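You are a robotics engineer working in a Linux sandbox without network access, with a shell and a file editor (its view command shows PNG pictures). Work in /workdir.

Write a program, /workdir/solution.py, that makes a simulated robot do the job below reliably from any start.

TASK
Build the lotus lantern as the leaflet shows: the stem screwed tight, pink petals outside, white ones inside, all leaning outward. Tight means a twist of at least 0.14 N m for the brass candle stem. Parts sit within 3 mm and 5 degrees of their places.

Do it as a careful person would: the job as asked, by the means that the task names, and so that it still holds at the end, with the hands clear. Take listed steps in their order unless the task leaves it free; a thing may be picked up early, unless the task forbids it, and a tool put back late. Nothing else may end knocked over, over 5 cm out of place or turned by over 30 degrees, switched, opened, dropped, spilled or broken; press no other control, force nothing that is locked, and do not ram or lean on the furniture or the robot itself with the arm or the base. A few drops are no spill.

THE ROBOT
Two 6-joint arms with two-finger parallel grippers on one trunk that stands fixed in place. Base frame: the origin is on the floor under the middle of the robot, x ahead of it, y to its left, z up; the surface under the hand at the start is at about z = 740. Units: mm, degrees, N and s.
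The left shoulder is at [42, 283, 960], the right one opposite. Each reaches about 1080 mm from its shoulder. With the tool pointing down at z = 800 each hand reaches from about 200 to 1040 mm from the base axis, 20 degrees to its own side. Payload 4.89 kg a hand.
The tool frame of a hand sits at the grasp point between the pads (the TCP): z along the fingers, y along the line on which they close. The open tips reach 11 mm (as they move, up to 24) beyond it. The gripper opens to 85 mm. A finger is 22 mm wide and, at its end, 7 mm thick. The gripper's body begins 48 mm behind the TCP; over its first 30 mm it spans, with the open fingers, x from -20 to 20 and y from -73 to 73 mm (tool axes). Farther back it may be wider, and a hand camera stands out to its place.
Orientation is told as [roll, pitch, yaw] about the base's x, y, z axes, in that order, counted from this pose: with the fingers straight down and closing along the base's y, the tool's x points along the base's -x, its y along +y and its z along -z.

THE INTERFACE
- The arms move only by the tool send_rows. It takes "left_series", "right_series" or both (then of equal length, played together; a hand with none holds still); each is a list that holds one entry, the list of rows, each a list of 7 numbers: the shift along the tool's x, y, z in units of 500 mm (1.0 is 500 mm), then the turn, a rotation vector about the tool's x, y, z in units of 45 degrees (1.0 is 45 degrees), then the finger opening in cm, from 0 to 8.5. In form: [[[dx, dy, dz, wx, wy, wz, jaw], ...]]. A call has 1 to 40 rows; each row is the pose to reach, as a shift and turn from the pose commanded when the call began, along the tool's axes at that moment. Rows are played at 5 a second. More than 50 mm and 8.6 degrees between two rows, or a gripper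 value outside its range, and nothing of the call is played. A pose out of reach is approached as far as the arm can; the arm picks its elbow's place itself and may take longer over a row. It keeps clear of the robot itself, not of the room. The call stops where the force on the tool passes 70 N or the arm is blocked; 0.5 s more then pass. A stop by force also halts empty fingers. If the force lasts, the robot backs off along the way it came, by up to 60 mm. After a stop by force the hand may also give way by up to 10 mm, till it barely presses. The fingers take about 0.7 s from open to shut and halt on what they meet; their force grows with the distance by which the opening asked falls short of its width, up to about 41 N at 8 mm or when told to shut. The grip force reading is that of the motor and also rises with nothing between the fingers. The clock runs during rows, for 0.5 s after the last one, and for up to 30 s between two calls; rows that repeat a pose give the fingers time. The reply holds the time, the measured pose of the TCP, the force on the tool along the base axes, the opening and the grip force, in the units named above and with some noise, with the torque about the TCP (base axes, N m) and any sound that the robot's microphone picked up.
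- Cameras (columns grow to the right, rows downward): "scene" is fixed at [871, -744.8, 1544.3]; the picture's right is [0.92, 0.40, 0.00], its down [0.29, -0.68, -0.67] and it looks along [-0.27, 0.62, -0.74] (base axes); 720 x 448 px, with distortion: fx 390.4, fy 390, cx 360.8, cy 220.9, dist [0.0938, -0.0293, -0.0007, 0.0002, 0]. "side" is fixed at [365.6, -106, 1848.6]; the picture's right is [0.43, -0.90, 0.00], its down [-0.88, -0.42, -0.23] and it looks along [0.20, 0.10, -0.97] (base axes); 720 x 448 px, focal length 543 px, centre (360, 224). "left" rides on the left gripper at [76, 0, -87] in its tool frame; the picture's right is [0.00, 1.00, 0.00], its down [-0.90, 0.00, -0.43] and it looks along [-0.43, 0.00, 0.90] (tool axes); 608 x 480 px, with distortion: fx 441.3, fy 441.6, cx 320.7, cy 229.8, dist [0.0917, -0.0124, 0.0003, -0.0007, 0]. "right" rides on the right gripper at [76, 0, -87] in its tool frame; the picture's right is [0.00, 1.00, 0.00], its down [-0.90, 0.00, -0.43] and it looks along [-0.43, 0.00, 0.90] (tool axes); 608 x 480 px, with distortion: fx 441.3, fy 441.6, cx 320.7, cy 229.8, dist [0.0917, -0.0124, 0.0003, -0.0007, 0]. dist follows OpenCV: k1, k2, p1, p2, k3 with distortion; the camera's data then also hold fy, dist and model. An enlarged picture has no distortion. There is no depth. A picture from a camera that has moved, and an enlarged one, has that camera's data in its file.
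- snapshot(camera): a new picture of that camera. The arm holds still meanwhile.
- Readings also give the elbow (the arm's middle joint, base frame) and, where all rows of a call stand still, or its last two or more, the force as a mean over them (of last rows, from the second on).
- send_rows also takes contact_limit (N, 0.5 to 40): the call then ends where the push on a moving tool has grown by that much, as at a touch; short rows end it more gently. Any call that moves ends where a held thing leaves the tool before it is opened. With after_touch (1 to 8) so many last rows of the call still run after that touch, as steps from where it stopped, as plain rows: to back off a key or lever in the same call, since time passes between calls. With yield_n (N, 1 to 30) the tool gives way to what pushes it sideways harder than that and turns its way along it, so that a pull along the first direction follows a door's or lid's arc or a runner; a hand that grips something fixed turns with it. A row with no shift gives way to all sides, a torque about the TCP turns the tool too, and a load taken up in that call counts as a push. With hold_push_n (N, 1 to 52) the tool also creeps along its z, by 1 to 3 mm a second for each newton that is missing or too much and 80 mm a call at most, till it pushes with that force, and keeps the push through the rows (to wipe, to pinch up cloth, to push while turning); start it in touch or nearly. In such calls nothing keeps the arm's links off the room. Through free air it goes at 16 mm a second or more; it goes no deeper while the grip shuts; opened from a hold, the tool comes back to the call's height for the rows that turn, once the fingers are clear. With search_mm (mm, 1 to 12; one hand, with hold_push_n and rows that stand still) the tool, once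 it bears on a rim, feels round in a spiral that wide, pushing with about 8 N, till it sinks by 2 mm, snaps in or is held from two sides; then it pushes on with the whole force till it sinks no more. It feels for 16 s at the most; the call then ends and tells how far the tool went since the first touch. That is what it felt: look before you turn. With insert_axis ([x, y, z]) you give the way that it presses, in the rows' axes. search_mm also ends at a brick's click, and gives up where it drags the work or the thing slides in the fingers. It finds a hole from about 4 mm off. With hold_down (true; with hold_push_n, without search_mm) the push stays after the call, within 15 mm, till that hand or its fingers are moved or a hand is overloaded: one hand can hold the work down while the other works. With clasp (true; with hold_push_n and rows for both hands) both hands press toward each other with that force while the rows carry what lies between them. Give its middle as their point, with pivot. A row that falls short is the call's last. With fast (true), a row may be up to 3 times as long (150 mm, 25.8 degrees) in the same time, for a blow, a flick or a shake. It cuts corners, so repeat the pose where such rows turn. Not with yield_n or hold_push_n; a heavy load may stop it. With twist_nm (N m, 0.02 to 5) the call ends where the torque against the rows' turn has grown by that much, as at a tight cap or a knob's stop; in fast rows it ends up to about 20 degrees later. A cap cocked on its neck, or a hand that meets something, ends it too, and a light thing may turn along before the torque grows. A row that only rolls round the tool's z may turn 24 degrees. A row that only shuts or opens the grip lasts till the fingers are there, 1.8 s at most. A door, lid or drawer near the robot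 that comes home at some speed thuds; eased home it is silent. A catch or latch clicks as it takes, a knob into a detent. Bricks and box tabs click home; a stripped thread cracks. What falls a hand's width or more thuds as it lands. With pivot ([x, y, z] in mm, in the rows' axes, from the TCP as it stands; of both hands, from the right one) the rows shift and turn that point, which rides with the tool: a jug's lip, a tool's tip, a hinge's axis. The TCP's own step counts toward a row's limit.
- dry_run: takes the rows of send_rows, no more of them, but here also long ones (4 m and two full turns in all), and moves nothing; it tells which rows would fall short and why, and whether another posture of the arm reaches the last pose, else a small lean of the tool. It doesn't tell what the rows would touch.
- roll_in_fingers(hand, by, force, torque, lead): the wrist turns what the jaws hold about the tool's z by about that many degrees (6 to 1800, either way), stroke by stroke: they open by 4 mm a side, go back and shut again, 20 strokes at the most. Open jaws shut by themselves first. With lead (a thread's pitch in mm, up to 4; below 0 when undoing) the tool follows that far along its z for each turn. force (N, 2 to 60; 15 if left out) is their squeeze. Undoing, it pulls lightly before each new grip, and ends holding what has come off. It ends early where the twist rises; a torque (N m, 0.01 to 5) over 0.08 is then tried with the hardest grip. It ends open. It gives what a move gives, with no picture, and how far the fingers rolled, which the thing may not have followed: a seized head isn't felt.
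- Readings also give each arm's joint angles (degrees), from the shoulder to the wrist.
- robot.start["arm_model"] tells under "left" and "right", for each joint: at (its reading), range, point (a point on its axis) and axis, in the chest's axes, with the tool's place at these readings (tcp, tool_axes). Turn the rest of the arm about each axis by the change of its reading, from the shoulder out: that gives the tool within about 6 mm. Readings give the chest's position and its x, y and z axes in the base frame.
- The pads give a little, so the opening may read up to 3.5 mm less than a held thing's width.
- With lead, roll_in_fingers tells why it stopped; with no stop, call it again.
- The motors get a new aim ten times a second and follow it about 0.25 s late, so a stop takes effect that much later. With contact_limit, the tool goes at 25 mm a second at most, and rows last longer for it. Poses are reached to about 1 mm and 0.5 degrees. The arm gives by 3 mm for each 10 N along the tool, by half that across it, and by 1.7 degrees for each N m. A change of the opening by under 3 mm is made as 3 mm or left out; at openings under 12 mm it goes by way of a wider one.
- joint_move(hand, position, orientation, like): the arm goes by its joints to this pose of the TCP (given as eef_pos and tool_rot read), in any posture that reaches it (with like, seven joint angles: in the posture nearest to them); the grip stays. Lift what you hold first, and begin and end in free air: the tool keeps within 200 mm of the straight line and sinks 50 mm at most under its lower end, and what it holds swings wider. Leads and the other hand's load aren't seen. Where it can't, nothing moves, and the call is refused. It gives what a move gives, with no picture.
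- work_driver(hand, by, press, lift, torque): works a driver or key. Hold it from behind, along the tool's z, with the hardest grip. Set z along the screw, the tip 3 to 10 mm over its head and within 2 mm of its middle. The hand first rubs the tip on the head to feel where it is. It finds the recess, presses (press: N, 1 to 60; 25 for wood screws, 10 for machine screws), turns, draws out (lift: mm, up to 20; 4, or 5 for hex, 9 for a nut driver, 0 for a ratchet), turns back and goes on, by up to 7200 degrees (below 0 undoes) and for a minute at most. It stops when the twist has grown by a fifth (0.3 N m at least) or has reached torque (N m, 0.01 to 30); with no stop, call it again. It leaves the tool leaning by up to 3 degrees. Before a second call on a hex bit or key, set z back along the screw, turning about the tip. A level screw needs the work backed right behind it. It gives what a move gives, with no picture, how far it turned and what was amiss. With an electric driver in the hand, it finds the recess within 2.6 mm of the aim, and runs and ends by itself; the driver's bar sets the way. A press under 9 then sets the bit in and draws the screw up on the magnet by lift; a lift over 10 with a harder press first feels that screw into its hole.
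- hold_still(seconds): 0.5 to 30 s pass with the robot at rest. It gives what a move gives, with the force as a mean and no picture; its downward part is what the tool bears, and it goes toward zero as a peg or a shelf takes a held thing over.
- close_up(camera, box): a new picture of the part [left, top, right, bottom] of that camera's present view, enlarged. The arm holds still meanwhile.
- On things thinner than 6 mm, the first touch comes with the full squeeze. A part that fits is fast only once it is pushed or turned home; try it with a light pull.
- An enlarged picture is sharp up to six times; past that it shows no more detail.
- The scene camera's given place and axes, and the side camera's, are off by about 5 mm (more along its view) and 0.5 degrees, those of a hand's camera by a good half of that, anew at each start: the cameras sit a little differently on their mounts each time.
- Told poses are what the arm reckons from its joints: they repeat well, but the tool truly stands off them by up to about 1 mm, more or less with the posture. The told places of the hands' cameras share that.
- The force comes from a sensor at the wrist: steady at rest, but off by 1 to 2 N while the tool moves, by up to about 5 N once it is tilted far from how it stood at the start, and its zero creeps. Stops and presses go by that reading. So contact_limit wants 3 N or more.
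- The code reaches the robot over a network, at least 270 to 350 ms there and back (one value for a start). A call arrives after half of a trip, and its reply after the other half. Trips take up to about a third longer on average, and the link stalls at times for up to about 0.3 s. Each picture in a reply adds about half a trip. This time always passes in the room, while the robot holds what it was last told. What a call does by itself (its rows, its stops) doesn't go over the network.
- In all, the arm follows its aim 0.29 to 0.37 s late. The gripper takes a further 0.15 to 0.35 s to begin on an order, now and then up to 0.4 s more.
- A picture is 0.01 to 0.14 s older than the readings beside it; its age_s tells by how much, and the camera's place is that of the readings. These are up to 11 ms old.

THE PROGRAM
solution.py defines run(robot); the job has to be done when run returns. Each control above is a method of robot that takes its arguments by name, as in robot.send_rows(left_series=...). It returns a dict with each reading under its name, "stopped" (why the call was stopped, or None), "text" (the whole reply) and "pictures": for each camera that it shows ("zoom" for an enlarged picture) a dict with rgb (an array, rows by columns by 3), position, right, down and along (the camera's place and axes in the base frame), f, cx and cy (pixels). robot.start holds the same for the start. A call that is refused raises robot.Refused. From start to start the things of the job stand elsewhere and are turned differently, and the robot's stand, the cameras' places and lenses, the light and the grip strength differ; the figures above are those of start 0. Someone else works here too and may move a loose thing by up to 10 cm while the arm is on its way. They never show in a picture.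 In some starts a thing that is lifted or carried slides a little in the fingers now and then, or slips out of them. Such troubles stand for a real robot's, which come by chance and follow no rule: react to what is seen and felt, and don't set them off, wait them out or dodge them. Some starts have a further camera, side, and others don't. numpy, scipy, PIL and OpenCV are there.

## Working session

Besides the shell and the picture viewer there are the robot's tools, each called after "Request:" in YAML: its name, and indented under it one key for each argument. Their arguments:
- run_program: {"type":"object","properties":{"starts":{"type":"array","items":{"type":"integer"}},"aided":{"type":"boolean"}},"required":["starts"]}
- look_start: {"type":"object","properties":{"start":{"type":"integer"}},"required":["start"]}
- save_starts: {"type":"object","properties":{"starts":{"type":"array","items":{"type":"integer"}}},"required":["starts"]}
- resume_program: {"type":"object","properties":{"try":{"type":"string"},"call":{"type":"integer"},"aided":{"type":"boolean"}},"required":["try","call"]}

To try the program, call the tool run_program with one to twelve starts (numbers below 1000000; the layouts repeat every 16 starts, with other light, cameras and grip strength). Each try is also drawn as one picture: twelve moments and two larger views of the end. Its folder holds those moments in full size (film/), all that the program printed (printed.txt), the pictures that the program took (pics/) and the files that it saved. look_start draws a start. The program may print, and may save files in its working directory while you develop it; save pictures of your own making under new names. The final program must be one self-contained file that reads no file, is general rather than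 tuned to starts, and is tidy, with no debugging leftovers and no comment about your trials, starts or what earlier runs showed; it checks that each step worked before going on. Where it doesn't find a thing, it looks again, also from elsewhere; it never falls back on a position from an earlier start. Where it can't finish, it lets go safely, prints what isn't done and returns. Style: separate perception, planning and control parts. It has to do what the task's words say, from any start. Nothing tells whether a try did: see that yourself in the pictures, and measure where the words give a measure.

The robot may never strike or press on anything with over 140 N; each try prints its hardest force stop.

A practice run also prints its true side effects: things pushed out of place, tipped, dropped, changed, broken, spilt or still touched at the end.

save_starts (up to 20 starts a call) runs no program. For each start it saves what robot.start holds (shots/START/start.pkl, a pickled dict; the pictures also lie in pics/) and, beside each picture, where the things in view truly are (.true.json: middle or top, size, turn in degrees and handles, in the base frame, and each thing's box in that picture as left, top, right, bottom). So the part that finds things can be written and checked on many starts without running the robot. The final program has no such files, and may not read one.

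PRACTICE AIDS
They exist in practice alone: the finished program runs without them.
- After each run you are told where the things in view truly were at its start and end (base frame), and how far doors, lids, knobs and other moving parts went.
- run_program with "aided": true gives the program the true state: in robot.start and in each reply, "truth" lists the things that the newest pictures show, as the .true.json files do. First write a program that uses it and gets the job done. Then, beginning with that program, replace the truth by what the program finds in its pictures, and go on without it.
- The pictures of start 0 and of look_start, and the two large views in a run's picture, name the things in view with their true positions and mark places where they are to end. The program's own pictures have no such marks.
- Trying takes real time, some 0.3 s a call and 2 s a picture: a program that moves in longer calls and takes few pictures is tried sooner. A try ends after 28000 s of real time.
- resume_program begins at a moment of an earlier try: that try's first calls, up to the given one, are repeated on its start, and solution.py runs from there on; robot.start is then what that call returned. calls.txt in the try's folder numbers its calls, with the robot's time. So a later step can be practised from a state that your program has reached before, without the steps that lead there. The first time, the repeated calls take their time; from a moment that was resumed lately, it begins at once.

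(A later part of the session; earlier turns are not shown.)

```bash
cd /workdir && sed -n 1,300p src/45_jobs.py
```

```text
# ======================================================================================
# Planning: which part next, by which hand and with which grip
# ======================================================================================

FINGER_PLAY = 9.0                       # the fingers come this much wider than the part
RELEASE_PLAY = 6.0                      # and leave it this much wider
LOOK_BACK = 70.0                        # a hand looks at a part from this far before its grip
HOVER = 100.0                           # a petal arrives this high over its seat
TIP_HEIGHT = 0.7                        # of the fingertips over what a part lies on
MOST_LEAN = 48.0                        # of a hand that lays something down
LANTERN_BERTH = 235.0                   # other work is done this far from the lantern's middle
SETTING_LEANS = {"pink": (-20, -10, -28, -35, 0, -42), "white": (15, 25, 5, -5, 35, -12)}
FINGERTIP = 9.0                         # the radius of the shut fingers, as they shove a petal
NO_WAY = 1e4


@dataclass(frozen=True)
class Grip:
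    """A way to put the fingers to a part.

    For a round part: "rim" from its top; "flank" across it while it lies tipped.
    For a petal: "waist" by its edges, fit for setting it in; "tab" by the ends of its tab, fit
    for handing it over; "across" only to move it away.
    The hand leans by `angle` about the part's x axis, and is turned by `yaw` about its z axis."""
    kind: str
    style: str
    angle: float = 0.0
    camera_inside: bool = True
    cost: float = 0.0
    yaw: float = 0.0

    @property
    def width(self):
        return 16.0 if self.style == "tab" else SHAPE[self.kind].width

    @property
    def opening(self):
        return self.width + FINGER_PLAY

    @property
    def depths(self):
        """How far the fingertips should reach past their point of the part, and at least."""
        if self.style == "rim":
            return ROUND[self.kind].grip_depth, 5.0
        return {"flank": (5.0, 1.0), "waist": (9.0, 2.5), "tab": (6.5, 0.3),
                "across": (7.0, 1.2)}[self.style]

    @property
    def point(self):
        """The point, in the part's frame, that comes between the fingers."""
        return {"rim": 0 * UP, "tab": 6.5 * UP}.get(self.style, SHAPE[self.kind].waist)

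    @cached_property
    def pose(self):
        """Of the tool in the part's frame."""
        rotation = turn_z(self.yaw) @ turn_x(-self.angle) @ turn_z(90 if self.camera_inside else -90)
        return backed(pose_of(self.point, rotation @ TOOL_DOWN),
                      finger_reach(self.width) - self.depths[0])

    def tool_on(self, part):
        """The tool's pose for this grip; the fingers stay level if the part is nearly so."""
        tool = part.pose @ self.pose
        level = tool[:3, 1] * [1, 1, 0]
        roll = min(angle_between(tool[:3, 1], level), 8.0)
        return turned_about(tool, turn(roll * unit(np.cross(tool[:3, 1], level))),
                            transform(part.pose, self.point))

    def following(self, before, after):
        """This grip once a part was seen better; one from above keeps its way through the room."""
        if self.style in ("rim", "flank", "waist"):
            return self
        return replace(self, angle=self.angle + wrap(pitch_of(after.pose) - pitch_of(before.pose)))

    @property
    def load(self):
        return Load(self.kind, inverse(self.pose), self.width)


@lru_cache(maxsize=None)
def setting_grips(kind):
    if kind in ROUND:
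        return [Grip(kind, "rim", cost=abs(yaw) / 90, yaw=yaw - 90) for yaw in range(-165, 180, 15)]
    return [Grip(kind, "waist", lean, inside, 1.5 * rank + (0 if inside else 14))
            for rank, lean in enumerate(SETTING_LEANS[kind]) for inside in (True, False)]


def pitch_of(pose):
    return float(np.degrees(np.arctan2(pose[2, 1], pose[2, 2])))


def upright_grips(part, style):
    """Grips from about straight above on a petal as it lies."""
    return [Grip(part.kind, style, pitch_of(part.pose) + tilt, inside, abs(tilt) / 4 + inside)
            for tilt in (0, -12, 12, -24, 24) for inside in (False, True)]


def righting_grips(part):
    """Grips on a tipped part from the side of its top; the more they lean, the farther it turns."""
    pitch = angle_between(part.pose[:3, 2], UP)
    return [Grip(part.kind, "flank", pitch - lean, cost=max(0, pitch - lean - MOST_LEAN) / 3, yaw=yaw)
            for lean in (40, 32, 24, 12, 0) for yaw in (range(0, 360, 45) if pitch > 170 else [0])]


def tightness(clearance):
    """The cost of having this little room."""
    return NO_WAY if clearance < 0 else 4 * max(0.0, 3.8 - clearance)


def lies_under(lower, upper):
    """Whether one part would lift the other one with it."""
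    near = cdist(lower.cloud[:, :2], upper.cloud[:, :2]) < 3.5
    above = (upper.cloud[:, 2] - lower.cloud[:, 2:])[near]
    return len(above) > 5 and above.mean() > 0


def tip_height(scene, tool, width):
    """How high the fingertips stay over the floor while they shut on, or leave, this width."""
    ys = np.array([width, width + FINGER_PLAY + 14]) / 2
    tips = transform(tool, grid([-11, 0, 11], np.r_[ys, -ys], [finger_reach(width)]))
    return float(np.min(tips[:, 2] - scene.floor(tips)))


@dataclass
class Pick:
    """Where a hand is to shut on a part."""
    part: Part
    hand: str
    grip: Grip
    tool: np.ndarray
    cost: float

    def load(self, tool):
        """How the part sits in a hand that shut on it at this pose; shutting centres it."""
        pose = inverse(tool) @ self.part.pose
        off_centre = transform(pose, self.grip.point)[1]
        return Load(self.part.kind, shifted(pose, [0, -off_centre, 0]), self.grip.width)


@dataclass
class Job:
    """Take a part; perhaps hand it over at a meeting pose; set it in its place, or else aside."""
    pick: Pick
    place: tuple = None
    second_grip: Grip = None
    meeting: np.ndarray = None


@dataclass
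class Shove:
    """Put the shut fingers down beside a petal that no grip reaches, and push it along."""
    hand: str
    tool: np.ndarray
    shift: np.ndarray


def shoved(part, base, way):
    """How a petal lies at each point of a fingertip's way; the base doesn't yield."""
    feet = part.cloud[part.cloud[:, 2] < part.cloud[:, 2].min() + 2.5]
    centre, spread = transform(inverse(part.pose), feet.mean(axis=0)), feet.var(axis=0).sum() + 25
    heights = part.cloud[:, 2]
    for fingertip in way:
        for middle, radius, missed in 2 * [(fingertip, FINGERTIP, heights < fingertip[2] - 2),
                                           (base[:3, 3], BASE_RADIUS, heights > BASE_TOP - 4)]:
            offsets = (part.cloud - middle) * [1, 1, 0]
            overlaps = radius - np.linalg.norm(offsets, axis=1) - FAR * missed
            touch = overlaps.argmax()
            if overlaps[touch] > 0:
                normal, pivot = unit(offsets[touch]), transform(part.pose, centre)
                lever = np.cross(part.cloud[touch] - pivot, normal)[2]
                slide = overlaps[touch] / (1 + lever ** 2 / spread)
                pose = turned_about(part.pose, turn_z(np.degrees(slide * lever / spread)), pivot)
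                part = Part(part.kind, shifted(pose, slide * normal))
        yield part


def shoving_ways(scene, part):
    """Straight ways of a fingertip that begin just clear of a petal and run into it."""
    for bearing, aside in itertools.product(range(0, 360, 30), (0, -14, 14, -30, 30, -45, 45)):
        ahead, across = heading(bearing), heading(bearing + 90)
        offsets = part.cloud - part.middle - aside * across
        met = np.abs(offsets @ across) < FINGERTIP + 3
        if met.any():
            steps = np.min(offsets[met] @ ahead) - FINGERTIP - 7 + span(0, 90, 3)
            way = part.middle + aside * across + np.outer(steps, ahead)
            way[:, 2] = scene.floor(way[:1]) + TIP_HEIGHT
            yield way


class Planner:
    def __init__(self, kinematics):
        self.kinematics = kinematics
        self.parked = {hand: [kinematics[hand].solve(pose) for pose in parkings(hand)]
                       for hand in HANDS}
        self.failed_picks, self.failed_settings, self.laid_aside = [], [], []
        self.crowding = {}

    def strain(self, hand, tool):
        """The cost of a posture near the arm's limits, or near the other arm while that rests."""
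        posture = self.kinematics[hand].solve(tool)
        if posture is None or posture.leeway < LEAST_LEEWAY:
            return NO_WAY
        apart = max(map(posture.distance_to, self.parked[OTHER[hand]]))
        if apart < 35:
            return NO_WAY
        return 0.3 * max(0.0, 14 - posture.leeway) + 0.1 * max(0.0, 90 - apart)

    def viewpoints(self, scene, spot, distance):
        """A hand, and poses from which its camera sees a spot from sides that lie far apart."""
        room = Room(scene)
        around = [camera_tool(spot, bearing, 54, distance) for bearing in range(-135, 136, 15)]
        tools = {hand: [tool for tool in around if self.strain(hand, tool) < 3 and room.clearance(
            self.kinematics[hand], tool, WIDE_OPEN) > TRAVEL_CLEARANCE] for hand in HANDS}
        hand = max(HANDS, key=lambda hand: len(tools[hand]) + SIDE[hand] * spot[1] / 100)
        chosen = np.linspace(0, len(tools[hand]) - 1, min(4, len(tools[hand])))
        return hand, [tools[hand][round(i)] for i in chosen]

    # ---- taking a part

    def pick(self, scene, room, part, hand, grip):
        """The pick with this hand and grip, or None if there is no room for it."""
        centred = grip.tool_on(part)
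        if centred[2, 2] > -0.55:
            return None
        cost = max(self.strain(hand, backed(centred, back)) for back in (0, LOOK_BACK))
        if cost >= NO_WAY:
            return None

        def squeezed_in(sidestep):
            """The cost and the pose with the fingers this far off the middle."""
            tool = shifted(centred, sidestep * centred[:3, 1])
            lack = max(0.0, TIP_HEIGHT - tip_height(scene, tool, grip.width)) / -tool[2, 2]
            if lack > grip.depths[0] - grip.depths[1]:
                return NO_WAY, tool
            tool = backed(tool, lack)
            way = [backed(tool, back) for back in (0, 10, 25, 45)] + [shifted(tool, 55 * UP)]
            clearance = room.clearance_along(self.kinematics[hand], way, grip.opening)
            return tightness(clearance) + 0.25 * lack ** 2 + abs(sidestep), tool

        squeeze, tool = squeezed_in(0)
        if squeeze > 7:
            squeeze, tool = min((squeeze, tool), squeezed_in(-3), squeezed_in(3),
                                key=lambda way: way[0])
        if squeeze >= NO_WAY or room.clearance(self.kinematics[hand], backed(tool, LOOK_BACK),
                                               WIDE_OPEN) < 2:
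            return None
        cost += squeeze + grip.cost - SIDE[hand] * tool[1, 3] / 250
        cost += sum(3 + 12 * (old.hand == hand and gap_between(old.tool, tool)[1] < 8)
                    for old in self.failures(part))
        return Pick(part, hand, grip, tool, cost)

    def failures(self, part):
        return [old for old in self.failed_picks if old.part.kind == part.kind
                and (part.kind in ROUND or np.linalg.norm(old.part.middle - part.middle) < 12)]

    def picks(self, scene, room, part, grips):
        found = [self.pick(scene, room, part, hand, grip) for hand in HANDS for grip in grips]
        return sorted(filter(None, found), key=lambda pick: pick.cost)

    def useful_picks(self, scene, room, part):
        """Picks after which the part can go to the lantern."""
        tabs = upright_grips(part, "tab") if part.kind in PETAL else []
        return self.picks(scene, room, part, setting_grips(part.kind) + tabs)

    # ---- setting it in

    def setting_cost(self, scene, room, hand, load, place):
        kinematics = self.kinematics[hand]
        tool = load.tool_for(scene.seat(place, lean=0))
        way = ([shifted(tool, height * UP) for height in (0, 15, 35, 60, HOVER)]
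               + [backed(tool, back) for back in (15, 35, LOOK_BACK)])
        cost = max(self.strain(hand, pose) for pose in (tool, way[4], way[-1]))
        if cost < NO_WAY:
            cost += tightness(room.clearance_along(kinematics, way, load.width + RELEASE_PLAY))
        return cost + 8 * self.failed_settings.count((hand, place))

    def lookout(self, scene, hand, load, place):
        """Where to hold a petal over its slot so that the hand's camera sees both, and if it does."""
        mouth, room = slot_pose(scene.base, *place), Room(scene)
        slot = transform(mouth, grid([-8, 0, 8], [-2.5, 0, 2.5, 4.5], [0]))

        def hidden(tool):
            eye = (tool @ CAMERA_MOUNT)[:3, 3]
            return scene.screen(Part(load.kind, tool @ load.pose))(slot, eye).mean()

        tools = [load.tool_for(mouth @ pose_of([0, outward, 16])) for outward in (0, 5, 10, 16)]
        tool = min(tools[:1] + [tool for tool in tools[1:] if room.clearance(
            self.kinematics[hand], tool, load.width, load) > 4], key=hidden)
        return tool, hidden(tool) < 0.3

    def round_seat(self, scene, hand, load):
        """The pose for a round part in its place that suits the hand best; it may turn at will."""
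        room, seat = Room(scene), scene.seat((load.kind, 0))
        kinematics = self.kinematics[hand]

        def cost(pose):
            tool = load.tool_for(pose)
            return (self.strain(hand, tool) + gap_between(tool, pose_of(rotation=TOOL_DOWN))[1] / 30
                    + tightness(room.clearance(kinematics, tool, WIDE_OPEN)))
        return min((seat @ pose_of(rotation=turn_z(yaw)) for yaw in range(0, 360, 15)), key=cost)
```

```bash
cd /workdir && sed -n 300,560p src/45_jobs.py
```

```text
    def meeting_pose(self, scene, pick, second_grip):
        """Where, over the table and off the lantern, a petal can pass from hand to hand."""
        giver, taker = pick.hand, OTHER[pick.hand]
        holds = {giver: inverse(pick.part.pose) @ pick.tool, taker: second_grip.pose}
        openings = {giver: pick.grip.opening, taker: second_grip.opening}
        room = Room(scene, [pick.part])

        def way(hand, pose):
            return [backed(pose @ holds[hand], back) for back in (0, 35, LOOK_BACK)]

        def suits(hand, pose):
            return (all(self.strain(hand, tool) < 2 for tool in way(hand, pose)[::2])
                    and room.clearance_along(self.kinematics[hand], way(hand, pose), 65,
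                                             enough=20) >= 20)

        def passes(hand, pose):
            """Whether a hand can come and go while the other one holds the petal."""
            other = OTHER[hand]
            figure = figure_of(self.kinematics[other], pose @ holds[other], openings[other])
            return Room(scene, [pick.part], figure).clearance_along(
                self.kinematics[hand], way(hand, pose), openings[hand]) >= 4

        apart = wrap(pick.grip.angle - second_grip.angle)
        attitude = (turn_z(0 if apart * SIDE[giver] > 0 else 180)
                    @ turn_x(second_grip.angle + apart / 2))
        spots = scene.spots(70, 30)
        from_lantern = np.linalg.norm(spots[:, :2] - scene.base[:2, 3], axis=1)
        detour = np.linalg.norm(spots - pick.part.middle, axis=1) + from_lantern
        spots = spots[np.argsort(detour + 10 * np.maximum(LANTERN_BERTH - from_lantern, 0))][:24]
        for yaws in ((0, -20, 20), (-45, 45, -70, 70)):
            poses = (pose_of(spot + height * UP, turn_z(yaw) @ attitude)
                     for spot, height, yaw in itertools.product(spots, (75, 130), yaws))
            suitable = (pose for pose in poses if all(suits(hand, pose) for hand in HANDS))
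            for pose in itertools.islice(suitable, 12):
                if all(passes(hand, pose) for hand in HANDS):
                    return pose
        return None

    def petal_job(self, scene, parts):
        """Shares the free slots out among the loose petals, and returns the job to begin with."""
        room, kind = Room(scene), parts[0].kind
        places, grips = scene.free_places(kind), setting_grips(kind)
        setting = {(hand, grip, place): self.setting_cost(scene, room, hand, grip.load, place)
                   for hand in HANDS for grip in grips for place in places}
        options = {}
        for i, part in enumerate(parts):
            picks = self.useful_picks(scene, room, part)
            for j, place in enumerate(places):
                way = np.linalg.norm(scene.seat(place)[:3, 3] - part.middle) / 150
                jobs = [(way + pick.cost + setting[pick.hand, pick.grip, place], Job(pick, place))
                        for pick in picks if pick.grip.style == "waist"]
                jobs += [(way + 16 + pick.cost + grip.cost + setting[OTHER[pick.hand], grip, place],
                          Job(pick, place, grip))
                         for pick in picks if pick.grip.style == "tab" for grip in grips]
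                options[i, j] = sorted((job for job in jobs if job[0] < NO_WAY / 2),
                                       key=lambda job: job[0])
        costs = np.array([[options[i, j][0][0] if options[i, j] else 100.0
                           for j in range(len(places))] for i in range(len(parts))])
        shares = set(zip(*linear_sum_assignment(costs + self.doubts(parts)[:, None])))
        hurry = self.urgencies(scene, parts)
        for i, j in sorted(options, key=lambda ij: (-hurry[ij[0]] + costs[ij] / 10
                                                    + 3 * (ij not in shares))):
            for _, job in options[i, j][:4]:
                if job.second_grip:
                    job.meeting = self.meeting_pose(scene, job.pick, job.second_grip)
                if job.second_grip is None or job.meeting is not None:
                    return job
        return None

    @staticmethod
    def doubts(parts):
        return np.array([60 * max(0.0, 0.5 - part.support) for part in parts])

    def urgencies(self, scene, parts):
        """Petals near the lantern go first; doubtful, awkward and covered ones go last."""
        return [-np.linalg.norm(part.middle - scene.base[:3, 3]) / 200 - doubt / 5
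                - len(self.failures(part))
                - 10 * any(lies_under(part, other) for other in scene.loose if other is not part)
                for part, doubt in zip(parts, self.doubts(parts))]

    # ---- moving it out of the way

    def outlook(self, scene, part):
        """For each hand, the cost of its best useful pick of a part once the pink petals stand."""
        grown = replace(scene, filled=scene.filled + scene.free_places("pink"))
        room = Room(grown, [part])
        crowded = room.tree.query(part.cloud)[0].min() < 18
        picks = [] if crowded else self.useful_picks(grown, room, part)
        return [min([30.0] + [pick.cost for pick in picks if pick.hand == hand]) for hand in HANDS]

    def crowds_lantern(self, scene, part):
        """Whether a petal is in the way of the pink ones, or would be out of reach beside them."""
        if part not in self.crowding:
            distance = np.linalg.norm(part.cloud[:, :2] - scene.base[:2, 3], axis=1).min()
            self.crowding[part] = (distance < LANTERN_BERTH - 20 and min(
                self.outlook(replace(scene, loose=[]), part)) > 17)
        return self.crowding[part]

    def resting_place(self, scene, hand, load, near):
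        """A free place on the table or a board where the hand can lay its load down."""
        room, kinematics, shape = Room(scene), self.kinematics[hand], SHAPE[load.kind]
        if load.kind in ROUND:
            leaning = [turn_y(lean) @ TOOL_DOWN @ load.pose[:3, :3]
                       for lean in span(-MOST_LEAN, MOST_LEAN, 2)]
            rest = shape.resting(max(leaning, key=lambda rotation: rotation[2, 2]))
        else:
            lean = pitch_of(load.pose) + 180
            lean += np.clip(wrap(shape.rests[0] - lean), -MOST_LEAN, MOST_LEAN)
            rest = shape.resting(turn_x(lean))
        rest = shifted(rest, -Part(load.kind, rest).middle * [1, 1, 0])
        spots = scene.spots(25, 35)
        spots = spots[np.linalg.norm(spots[:, :2] - scene.base[:2, 3], axis=1) > LANTERN_BERTH - 35]
        spots[:, 2] = scene.floor(spots) - TABLE_Z
        spots = spots[np.argsort(np.linalg.norm(spots - near, axis=1) / 2 + np.abs(spots[:, 1])
                                 + 8 * spots[:, 2])]
        free = room.tree.query(spots + TABLE_Z * UP)[0]
        usable = []
        for berth in (30, 16):
            for spot, yaw in itertools.product(spots[free > berth + 15], range(0, 360, 45)):
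                part = Part(load.kind, pose_of(spot, turn_z(yaw)) @ rest)
                if not self.is_free(scene, room, part, berth):
                    continue
                tool = load.tool_for(part.pose)
                tool = shifted(tool, max(0.0, -tip_height(scene, tool, load.width)) * UP)
                way = [shifted(tool, up * UP) for up in (4, 30, 60)]
                if self.strain(hand, way[0]) > 1 or room.clearance_along(
                        kinematics, way, load.width + RELEASE_PLAY, enough=3) < 3:
                    continue
                costs = self.outlook(scene, part)
                usable.append((2 * min(costs) + max(costs), part.pose))
                if usable[-1][0] < 9 or len(usable) >= 30:
                    return min(usable, key=lambda place: place[0])[1]
        return min(usable, key=lambda place: place[0])[1] if usable else None

    @staticmethod
    def is_free(scene, room, part, berth):
        """Whether a part would lie on one level, with this much room all round it."""
        around = (part.cloud[::6, None] + circle(berth, count=8)).reshape(-1, 3)
        floor = scene.floor(around)
        if floor.min() != floor.max() or floor[0] == BASE_TOP:
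            return False
        around[:, 2] = floor + 6
        return (room.solid_distances(around).min() > 0
                and room.tree.query(part.cloud)[0].min() > berth)

    def any_picks(self, scene, room, part):
        grips = righting_grips(part) if part.tipped else setting_grips(part.kind)
        if part.kind in PETAL:
            grips = upright_grips(part, "tab") + upright_grips(part, "across") + grips
        return self.picks(scene, room, part, grips)

    def clearing_job(self, scene, parts):
        """A job that moves one of these parts to a free place, unless that was done in vain."""
        room = Room(scene)
        parts = [part for part in parts
                 if sum(same_part(part, laid) for laid in self.laid_aside) < 2]
        for part in sorted(parts, key=lambda part: any(
                lies_under(part, other) for other in scene.loose if other is not part)):
            for pick in self.any_picks(scene, room, part):
                return Job(pick)
        return None

    @staticmethod
    def shoves(scene, room, part):
        """The ways of a fingertip for which a petal has room, as (room won, way, petal after it)."""
        def freedom(petal):
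            return np.minimum(room.distances(petal.cloud), 60).mean()

        leeway, inset = min(3.0, room.distance_to(part.cloud) - 2), min(-25, scene.inset(part.middle))
        beside_base = Room(replace(scene, base=shifted(scene.base, [1e4, 0, 0]), filled=[],
                                   loose=scene.built + scene.loose), [part])
        found = []
        for way in shoving_ways(scene, part):
            for count, moved in enumerate(shoved(part, scene.base, way), 1):
                if count % 2 == 0 and (beside_base.distance_to(moved.cloud) < leeway
                                       or scene.inset(moved.middle) < inset):
                    break
                if count % 10 == 0:
                    found.append((freedom(moved) - freedom(part), way[:count], moved))
        return sorted(found, key=lambda shove: -shove[0])

    def shove_along(self, whole, room, way):
        """The steepest hand that can go this way with an edge of its shut fingers, or None."""
        for lean, bearing, hand in itertools.product((0, 20, -20, 35, 50), range(0, 360, 30), HANDS):
            rotation = turn_z(bearing) @ turn_y(lean) @ TOOL_DOWN
            edge = rotation @ [-11 * np.sign(lean), 0, finger_reach(0)]
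            tools = [pose_of(point - edge, rotation) for point in way[::-3]]
            start = pose_of(way[0] - edge, rotation)
            if (self.strain(hand, start) < 3 and all(
                    place.clearance_along(self.kinematics[hand], poses, 0, enough=2) >= 2
                    for place, poses in ((whole, [backed(start, back) for back in (0, 25, LOOK_BACK)]),
                                         (room, tools + [backed(tools[0], LOOK_BACK)])))):
                return Shove(hand, start, way[-1] - way[0])
        return None

    def shoving_job(self, scene, parts):
        """A shove after which one of the lying petals offers a grip, or at least has more room."""
        second_best, most_room = None, 2.0
        for part in parts:
            if part.kind in ROUND or part.pose[2, 2] > 0.93:
                continue
            whole, room = Room(scene), Room(scene, [part])
            ways = ((gain, self.shove_along(whole, room, way), moved)
                    for gain, way, moved in self.shoves(scene, room, part))
            for gain, shove, moved in itertools.islice((way for way in ways if way[1]), 20):
                if any(pick.cost < 14 for pick in self.any_picks(scene, room, moved)):
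                    return shove
                if gain > most_room:
                    second_best, most_room = shove, gain
        return second_best

    # ---- the order of things

    def freeing_job(self, scene, parts):
        """A job that makes room for a grip on one of these parts."""
        neighbours = [other for other in scene.loose if other not in parts and any(
            cdist(other.cloud, part.cloud).min() < 45 for part in parts)]
        return (self.clearing_job(scene, parts) or self.clearing_job(scene, neighbours)
                or self.shoving_job(scene, parts + neighbours))

    def next_job(self, scene, kind):
        """The next job towards having the parts of this kind in their places."""
        parts = [part for part in scene.loose if part.kind == kind]
        if not parts:
            return None
        if kind in ROUND:
            picks = self.useful_picks(scene, Room(scene), parts[0])
            return Job(picks[0], (kind, 0)) if picks else self.freeing_job(scene, parts)
        crowding = [part for part in scene.loose if part.kind in PETAL
                    and scene.free_places("pink") and self.crowds_lantern(scene, part)]
        crowding.sort(key=lambda part: part.kind == kind)
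        only_one = [part.kind for part in crowding] == [kind]
        job = (only_one and self.petal_job(scene, crowding) or self.freeing_job(scene, crowding)
               or self.petal_job(scene, parts) or self.freeing_job(scene, parts))
        if isinstance(job, Job) and len(self.failures(job.pick.part)) >= 3:
            return self.shoving_job(scene, [job.pick.part]) or job
        return job


class HoleSearch:
    """Where to try next for a hole whose place is known only roughly."""

    def __init__(self, doubt, play):
        self.play = np.array(play)
        self.spots = grid(*[np.linspace(-3, 3, 25) * doubt] * 2)
        self.belief = np.exp(-0.5 * np.sum((self.spots / doubt) ** 2, axis=1)) + 0.01

    def chances(self, offsets):
        """Of going in from each offset, were the hole at each of the spots."""
        return np.exp(-np.sum(((offsets[:, None] - self.spots) / self.play) ** 2, axis=2) ** 2)

    def next_offset(self):
        return np.r_[self.spots[np.argmax(self.chances(self.spots) @ self.belief)], 0.0]

    def rule_out(self, offset):
        self.belief *= 1 - 0.85 * self.chances(offset[None, :2])[0]
```

```bash
cd /workdir && cat src/60_build.py
```

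```text
# ======================================================================================
# Control: getting about, and looking over the table
# ======================================================================================

STATIONS = (                            # the cameras' x, left y, right y, z and dip
    (680, 230, -330, 1280, 68), (540, 230, -330, 1280, 78), (400, 230, -330, 1280, 83))
FURTHER_STATIONS = (
    ((440, 140, -200, 1210, 76), (620, 140, -200, 1210, 66)),
    ((420, 320, -420, 1200, 84), (640, 320, -420, 1200, 72)))
CALIBRATION_LOOKS = ((0, 64.5, 280), (70, 80, 240), (-70, 55, 240))     # bearing, dip, distance


class Scout:
    """Keeps the scene up to date and leads the arms through it."""

    def __init__(self, robot):
        self.body = Body(robot)
        self.arms = self.body.arms
        self.planner = Planner({hand: arm.kinematics for hand, arm in self.arms.items()})
        self.scene, self.outdated, self.last_trouble = None, True, None
        self.further_stations = itertools.chain([()], itertools.cycle(FURTHER_STATIONS))

    def room_for(self, hand, other_at=None):
        other = self.arms[OTHER[hand]]
        tool = other.aim if other_at is None else other_at
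        return Room(self.scene, figure=figure_of(other.kinematics, tool, other.gap, other.load))

    def way_to(self, hand, goal, other_at=None):
        arm = self.arms[hand]
        return route(self.room_for(hand, other_at), arm.kinematics, arm.aim, goal, arm.gap,
                     arm.load)

    def travel(self, hand, goal, opening=None):
        """Lead a hand to a pose on a clear way; an idle other hand makes room if it has to."""
        other = OTHER[hand]
        if opening is not None:
            self.arms[hand].opening = opening
        for parking in [None] + parkings(other) * (self.arms[other].load is None):
            path = self.way_to(hand, goal, parking)
            if path:
                if parking is not None:
                    self.retire(other, parking)
                self.body.play({hand: path}, settle=1)
                return
        raise Setback(f"the {hand} hand has no clear way")

    def park(self, hand):
        if all(gap_between(self.arms[hand].aim, pose)[0] > 10 for pose in parkings(hand)):
            self.retire(hand, parkings(hand)[0])

    def retire(self, hand, parking):
        """Go to a parking place; where no way seems clear, straight up first."""
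        arm = self.arms[hand]
        path = self.way_to(hand, parking) if self.scene else None
        if path is None:
            above = raised(arm.aim, parking[2, 3] - 60)
            path = line(arm.aim, above) + (glide(arm.kinematics, above, parking)
                                           or line(above, parking))
        self.body.play({hand: path})

    def withdraw(self, hand):
        """Take a hand away from whatever it was at: a part straight up, bare fingers backward."""
        arm = self.arms[hand]
        if arm.load is None and arm.opening < arm.width - 2 and arm.width > 3:
            self.body.release(hand)
        if self.scene is None or self.room_for(hand).clearance(
                arm.kinematics, arm.aim, arm.gap, arm.load) >= TRAVEL_CLEARANCE:
            return
        goal = shifted(arm.aim, 60 * UP) if arm.load else backed(arm.aim, 60)
        if arm.can_follow([goal]):
            self.body.move(hand, goal, step=12)

    def look_over_table(self):
        """Pictures of the whole table; after the first time, from further places as well."""
        views = []
        for arm in self.arms.values():
            arm.opening = WIDE_OPEN
        for x, *ys, z, dip in STATIONS + next(self.further_stations):
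            self.body.play({hand: line(self.arms[hand].aim, camera_tool([x, y, z], 0, dip, 0))
                            for hand, y in zip(HANDS, ys)}, settle=2)
            views += [self.body.look(hand) for hand in HANDS]
        self.body.play({hand: line(self.arms[hand].aim, parkings(hand)[0]) for hand in HANDS})
        return views

    def look_round(self, spot, reach, distance):
        """Close pictures, from several sides, of all that lies within reach of a spot."""
        hand, tools = self.planner.viewpoints(self.scene, spot, distance)
        if not tools:
            raise Setback("no camera gets close enough for a second look")
        self.park(OTHER[hand])
        views = []
        for tool in tools:
            self.travel(hand, tool, WIDE_OPEN)
            views.append(self.body.look(hand, spot + np.r_[circle(reach, -25), circle(reach, 35)]))
        self.park(hand)
        return views

    def look_closer(self, views):
        """Look round doubtful finds, and wherever the views hint at a part that is missing."""
        scene = self.scene
        for part in list(scene.loose):
            if part.support < DOUBTFUL or self.planner.failures(part):
                close_views = self.look_round(part.middle, 85, 260)
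                scene.loose.remove(part)
                find_parts(close_views, scene, [part], thorough=True)
        for spot in suspect_spots(views, scene, self.last_trouble)[:3]:
            if any(map(scene.missing, SHAPE)):
                find_parts(self.look_round(spot, 85, 260), scene, thorough=True)

    def calibrate_cameras(self, base):
        """Learn from close views of the bare base how the cameras sit; returns the base's pose."""
        views = []
        for hand in HANDS:
            for look in CALIBRATION_LOOKS:
                self.body.move(hand, camera_tool(base[:3, 3], *look), settle=2)
                views.append(self.body.look(hand, transform(base, circle(BASE_RADIUS + 3))))
            self.body.move(hand, parkings(hand)[0])
        result = calibrate(views, base)
        if result is None:
            raise Setback("the base's slots don't show from close by")
        for hand in HANDS:
            self.arms[hand].mount = result[0][hand]
        return result[1]

    def survey(self):
        """Find everything anew; only which places in the lantern are filled is kept."""
        views = self.look_over_table()
        base = track_base(views, self.scene) if self.scene else find_base(views)
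        if base is None:
            raise Setback("the base is not to be seen")
        if self.scene is None:
            base = self.calibrate_cameras(base)
            for view in views:
                view.pose = view.tool @ self.arms[view.hand].mount
        scene = Scene(base, find_leaflet(views, base), find_racks(views))
        if self.scene:
            scene.filled, scene.ground = self.scene.filled, self.scene.ground
            scene.leaflet = self.scene.leaflet if scene.leaflet is None else scene.leaflet
        find_parts(views, scene, self.scene.loose if self.scene else [])
        self.scene = scene
        self.look_closer(views)
        self.outdated = False


# ======================================================================================
# Control: building the lantern
# ======================================================================================

THREAD_PITCH = 1.25
TIGHTENING, TIGHT = 0.24, 0.17          # N m: what is asked of the wrist, and what has to be felt
MOST_STEPS, MOST_SETBACKS = 90, 10      # the setbacks count anew after each part that is set


class Builder(Scout):
    def __init__(self, robot):
        super().__init__(robot)
        self.refused = robot.Refused

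    # ---- taking, handing over and laying down

    def approach(self, pick):
        """Look at the part from close by and put the open fingers round it.

        Returns the pick as it now is, or None if the close look calls for another plan."""
        hand, scene = pick.hand, self.scene
        self.park(OTHER[hand])
        self.travel(hand, backed(pick.tool, LOOK_BACK), WIDE_OPEN)
        part = self.look_at(hand, pick.part)
        pick = self.planner.pick(scene, Room(scene), part, hand,
                                 pick.grip.following(pick.part, part))
        if pick:
            self.arms[hand].opening = pick.grip.opening
            self.body.line_up(hand, backed(pick.tool, 36), tolerance=1.0)
            self.reach_for(pick)
        return pick

    def take(self, pick):
        self.body.grasp(pick.hand, pick.load(self.arms[pick.hand].tool))
        self.scene.loose.remove(pick.part)
        self.lift(pick.hand)

    def look_at(self, hand, part):
        """Replace a loose part of the scene by what a close view shows of it."""
        view = self.body.look(hand, surroundings(part))
        found = refit_loose(view, self.scene, part)
        if found is None:
            raise Setback(f"the {NAMES[part.kind]} isn't where it was")
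        self.scene.loose[self.scene.loose.index(part)] = found
        return found

    def reach_for(self, pick):
        """Bring the open fingers round the part; where they need all the depth, feel the floor."""
        hand, grip = pick.hand, pick.grip
        arm = self.arms[hand]
        swing = finger_reach(grip.width) - finger_reach(grip.opening)
        shallow = tip_height(self.scene, pick.tool, grip.width) < TIP_HEIGHT + 1
        touched = self.body.feel_way(hand, backed(pick.tool, -(swing + 4.5) * shallow))
        if touched and (inverse(pick.tool) @ arm.tool)[2, 3] < -2.5:
            raise Setback(f"the fingers met something on their way to the {NAMES[grip.kind]}")
        if touched and swing > 0.6:
            self.body.move(hand, backed(arm.aim, swing))
        elif shallow and not touched:
            self.body.move(hand, pick.tool)

    def lift(self, hand):
        """Lift the load clear; a petal that stands in a slot comes out along its tab."""
        arm = self.arms[hand]
        upright = arm.load.kind in PETAL and arm.held[2, 2] > 0.97
        out = shifted(arm.aim, 20 * (arm.held[:3, 2] if upright else UP))
        self.body.play({hand: line(arm.aim, out, 7) + line(out, shifted(out, 35 * UP), 18)})

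    def hand_over(self, job):
        giver, taker = job.pick.hand, OTHER[job.pick.hand]
        giving, grip = self.arms[giver], job.second_grip
        self.travel(giver, giving.load.tool_for(job.meeting))
        self.travel(taker, backed(giving.held @ grip.pose, LOOK_BACK), WIDE_OPEN)
        part = self.see_load(giver, by=taker)
        self.arms[taker].opening = grip.opening
        self.body.line_up(taker, backed(part.pose @ grip.pose, 30), tolerance=1.0)
        if self.body.feel_way(taker, part.pose @ grip.pose, gentle=0):
            raise Setback("the hands touched at the handover")
        self.body.grasp(taker, grip.load)
        self.body.release(giver, play=16)
        self.body.move(giver, backed(giving.aim, LOOK_BACK), step=18)
        self.park(giver)

    def see_load(self, hand, by=None, view=None):
        """Measure in a picture how a hand holds its petal."""
        arm = self.arms[hand]
        part = Part(arm.load.kind, arm.held)
        part = fit_widely([view or self.body.look(by or hand, surroundings(part))], part)
        if part.support < 0.45:
            raise Setback(f"the {NAMES[part.kind]} doesn't sit in the {hand} hand as it should")
        arm.load = replace(arm.load, pose=inverse(arm.tool) @ part.pose)
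        return part

    def lay_down(self, hand):
        arm = self.arms[hand]
        pose = self.planner.resting_place(self.scene, hand, arm.load, arm.held[:3, 3])
        if pose is None:
            raise Setback(f"there is no room to lay the {NAMES[arm.load.kind]} down")
        tool = arm.load.tool_for(pose)
        self.travel(hand, shifted(tool, 60 * UP))
        self.body.move(hand, shifted(tool, 30 * UP), step=15)
        self.body.feel_way(hand, shifted(tool, -12 * UP), gentle=22)
        if arm.tool[2, 3] > tool[2, 3] + 15:
            self.scene.loose.append(Part(arm.load.kind, arm.held))
            raise Setback("the place to lay it down isn't free")
        self.scene.loose.append(Part(arm.load.kind, pose))
        self.planner.laid_aside.append(self.scene.loose[-1])
        if arm.load.kind in ROUND:
            self.outdated, self.last_trouble = True, pose[:3, 3]
        self.body.move(hand, shifted(arm.aim, 1.5 * UP))
        self.body.release(hand, FINGER_PLAY)
        self.body.move(hand, backed(arm.aim, LOOK_BACK), step=18)

    def shove(self, job):
        """Feel for the table with the shut fingers, then push along just over it."""
        hand, arm = job.hand, self.arms[job.hand]
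        self.outdated = True
        self.park(OTHER[hand])
        self.travel(hand, backed(job.tool, LOOK_BACK), 0.0)
        self.body.line_up(hand, backed(job.tool, 20), tolerance=1.0)
        if self.body.feel_way(hand, backed(job.tool, -5)):
            self.body.move(hand, shifted(arm.aim, 1.5 * UP))
        self.body.play({hand: line(arm.aim, shifted(arm.aim, job.shift), 3)}, contact_limit=6)
        self.body.move(hand, shifted(arm.aim, -4 * unit(job.shift)))
        self.body.move(hand, backed(arm.aim, LOOK_BACK), step=12)

    # ---- setting parts in

    def see_base(self, view, *parts, about=None):
        fit = refit_base([view], self.scene, *parts, about=about)
        if fit.support < 0.45:
            raise Setback("the base isn't where it was")
        self.scene.base = fit.pose

    def feel_into(self, hand, mouth, depth, search, tries):
        """Lower the load from the pose `mouth` until it goes in by `depth`, trying round about."""
        arm = self.arms[hand]
        for _ in range(tries):
            pose = mouth @ pose_of(search.next_offset())
            self.body.line_up(hand, arm.load.tool_for(shifted(pose, 3.5 * UP)), tolerance=0.3)
            self.body.feel_way(hand, shifted(arm.aim, -(depth + 9) * UP), gentle=depth + 9)
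            reached = (inverse(mouth) @ arm.held)[:3, 3]
            if reached[2] < -depth:
                return True
            search.rule_out(reached)
            self.body.move(hand, shifted(arm.aim, (3.5 - reached[2]) * UP), step=6)
        return False

    def set_petal(self, hand, place):
        arm, scene = self.arms[hand], self.scene
        self.travel(hand, arm.load.tool_for(shifted(scene.seat(place, lean=0), HOVER * UP)))
        self.see_load(hand)
        if self.planner.setting_cost(scene, self.room_for(hand), hand, arm.load, place) >= NO_WAY:
            raise Setback("the petal can't go in as it is held")
        self.body.move(hand, arm.load.tool_for(shifted(scene.seat(place, lean=0), 70 * UP)), 15)
        for _ in range(2):
            mouth = slot_pose(scene.base, *place)
            lookout, shows_slot = self.planner.lookout(scene, hand, arm.load, place)
            if self.body.feel_way(hand, lookout, gentle=0):
                raise Setback("the petal touched something over its slot")
            view = self.body.look(hand, np.r_[surroundings(Part(place[0], arm.held)),
                                              transform(mouth, circle(25))])
            petal = self.see_load(hand, view=view)
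            if shows_slot:
                self.see_base(view, petal, about=mouth)
            if self.feel_into(hand, slot_pose(scene.base, *place), SLOT_DEPTH - 3.5,
                              HoleSearch(0.6, (0.6, 1.2)), tries=5):
                break
        else:
            raise Setback("the petal doesn't go into its slot")
        self.body.move(hand, shifted(arm.aim, -2 * UP))
        self.body.release(hand)
        scene.filled.append(place)
        self.body.move(hand, backed(arm.aim, LOOK_BACK), step=14, settle=1)
        self.check_place(self.body.look(hand, surroundings(Part(place[0], scene.seat(place)))), place)

    def check_place(self, view, place):
        """See that a part stands in its place; if it doesn't seem to, look from other sides."""
        part = fit_seated([view], self.scene, place)
        if part.support < 0.4 or not is_seated(part, self.scene, place):
            self.review()
            if place not in self.scene.filled:
                raise Setback(f"the {NAMES[part.kind]} doesn't stand in its place")

    def set_round(self, hand):
        arm, scene = self.arms[hand], self.scene
        kind = arm.load.kind
        seat = self.planner.round_seat(scene, hand, arm.load)
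        self.travel(hand, arm.load.tool_for(shifted(seat, 45 * UP)))
        view = self.body.look(hand)
        part = fit_rings([view], Part(kind, arm.held), (3, 0.3, 3, 0.5, 2), arm.tool[:3, :3])
        if part.support > SURE and np.any(np.array(gap_between(part.pose, arm.held)) > [2.5, 3]):
            arm.load = replace(arm.load, pose=inverse(arm.tool) @ part.pose)
        self.see_base(view, part)
        rim, depth = ROUND[kind].entry
        mouth = pose_of(scene.seat((kind, 0))[:3, 3] + rim * UP, seat[:3, :3])
        if not self.feel_into(hand, mouth, depth, HoleSearch(1.0, (0.9, 0.9)), tries=10):
            raise Setback(f"the {kind} doesn't go in")
        self.body.release(hand, FINGER_PLAY)
        self.finish_round(hand, kind)

    def finish_round(self, hand, kind):
        """With the open fingers round a part in its place: screw it, leave it and check it."""
        scene = self.scene
        if kind == "stem":
            self.screw_stem(hand)
        scene.filled.append((kind, 0))
        self.body.move(hand, backed(self.arms[hand].aim, LOOK_BACK), step=18, settle=1)
        view = self.body.look(hand, transform(scene.base, circle(BASE_RADIUS - 8)))
        self.see_base(view)
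        self.check_place(view, (kind, 0))

    def screw_stem(self, hand):
        """Turn the stem down until it is tight; if it won't get tight, take it off again."""
        arm = self.arms[hand]
        grip = Grip("stem", "rim", yaw=azimuth(-arm.aim[:3, 0]) - 90)
        upright = shifted(self.scene.seat(("stem", 0)) @ grip.pose, 3 * UP)
        self.body.line_up(hand, upright, tolerance=0.4)
        for _ in range(3):
            stopped = self.body.roll(hand, by=1800, torque=TIGHTENING, lead=THREAD_PITCH)
            upright = shifted(upright, (arm.tool - upright)[2, 3] * UP)
            self.body.play({hand: glide(arm.kinematics, arm.aim, upright) or [upright]})
            if stopped and self.holds_twist(hand, grip.load):
                return
        if any(self.body.roll(hand, by=-1800, lead=-THREAD_PITCH) for _ in range(3)):
            self.body.grasp(hand, grip.load)
        raise Setback("the stem doesn't get tight")

    def holds_twist(self, hand, load):
        """Whether the stem stands a twist that counts as tight without turning on."""
        arm = self.arms[hand]
        self.body.grasp(hand, load)
        rows = [arm.aim @ pose_of(rotation=turn_z(angle)) for angle in np.arange(1, 21) / 4]
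        holds = self.body.play({hand: rows}, twist_nm=TIGHT)
        self.body.release(hand, FINGER_PLAY)
        return holds

    # ---- the whole job

    def do(self, job):
        hand = job.pick.hand
        try:
            pick = self.approach(job.pick)
            if pick is None:
                return
            if is_on_stud(pick.part, self.scene):
                self.scene.loose.remove(pick.part)
                return self.finish_round(hand, "stem")
            self.take(pick)
            if job.second_grip:
                self.hand_over(job)
                hand = OTHER[hand]
        except Setback:
            self.planner.failed_picks.append(job.pick)
            self.last_trouble = self.arms[hand].tool[:3, 3]
            raise
        try:
            if job.place is None:
                self.lay_down(hand)
            elif job.place[0] in PETAL:
                self.set_petal(hand, job.place)
            else:
                self.set_round(hand)
        except Setback:
            self.planner.failed_settings.append((hand, job.place))
            self.last_trouble = self.arms[hand].tool[:3, 3]
            raise

    def free_hands(self):
        """Leave off safely: draw back, lay down what is held, and park."""
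        for hand in sorted(HANDS, key=lambda hand: self.arms[hand].load is not None):
            self.withdraw(hand)
            if self.arms[hand].load:
                self.lay_down(hand)
            if self.scene:
                self.park(hand)

    def let_go(self):
        """Leave off for good.  What finds no better place is put down right under the hand."""
        for way_out in (self.free_hands, self.put_down):
            try:
                return way_out()
            except (Setback, self.refused) as trouble:
                print(f"Setback: {trouble}.")

    def put_down(self):
        for hand, arm in self.arms.items():
            if arm.load:
                drop = arm.load.cloud(arm.aim)[:, 2].min() - TABLE_Z + 10
                self.body.feel_way(hand, shifted(arm.aim, -drop * UP))
                self.body.release(hand, FINGER_PLAY)
                self.body.move(hand, backed(arm.aim, LOOK_BACK), step=18)

    def review(self):
        """Look at the lantern from all sides to see which places are filled."""
        review_places(self.look_round(self.scene.base[:3, 3] + 30 * UP, 135, 340), self.scene)

    def lacking(self):
        """The kinds of parts that the lantern still lacks, in the leaflet's order."""
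        return [kind for kind in SHAPE if self.scene is None or self.scene.free_places(kind)]

    def step(self):
        """Do the next job.  Tells whether there is none left and the lantern looks right."""
        if not self.lacking():
            self.review()
            if self.lacking():
                raise Setback("the lantern doesn't look complete")
            return True
        kind = self.lacking()[0]
        job = self.planner.next_job(self.scene, kind)
        if job:
            (self.shove if isinstance(job, Shove) else self.do)(job)
            return False
        if kind != "stem" and not any(part.kind == kind for part in self.scene.loose):
            self.review()
        raise Setback(f"no {NAMES[kind]} is to be had")

    def build(self):
        """Tells whether the lantern was built.  After a setback it looks at everything anew."""
        setbacks, most_filled = 0, 0
        for _ in range(MOST_STEPS):
            try:
                if self.outdated:
                    self.free_hands()
                    self.survey()
                if self.step():
                    return True
                if len(self.scene.filled) > most_filled:
                    setbacks, most_filled = 0, len(self.scene.filled)
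            except (Setback, self.refused) as trouble:
                print(f"Setback: {trouble}.")
                setbacks, self.outdated = setbacks + 1, True
                if setbacks > MOST_SETBACKS:
                    break
        return False


def run(robot):
    builder = Builder(robot)
    if builder.build():
        print("The lantern is built.")
        return
    builder.let_go()
    lacking = [NAMES[kind] for kind in builder.lacking()]
    print("Not done:", ", ".join(lacking) or "the last inspection")
```

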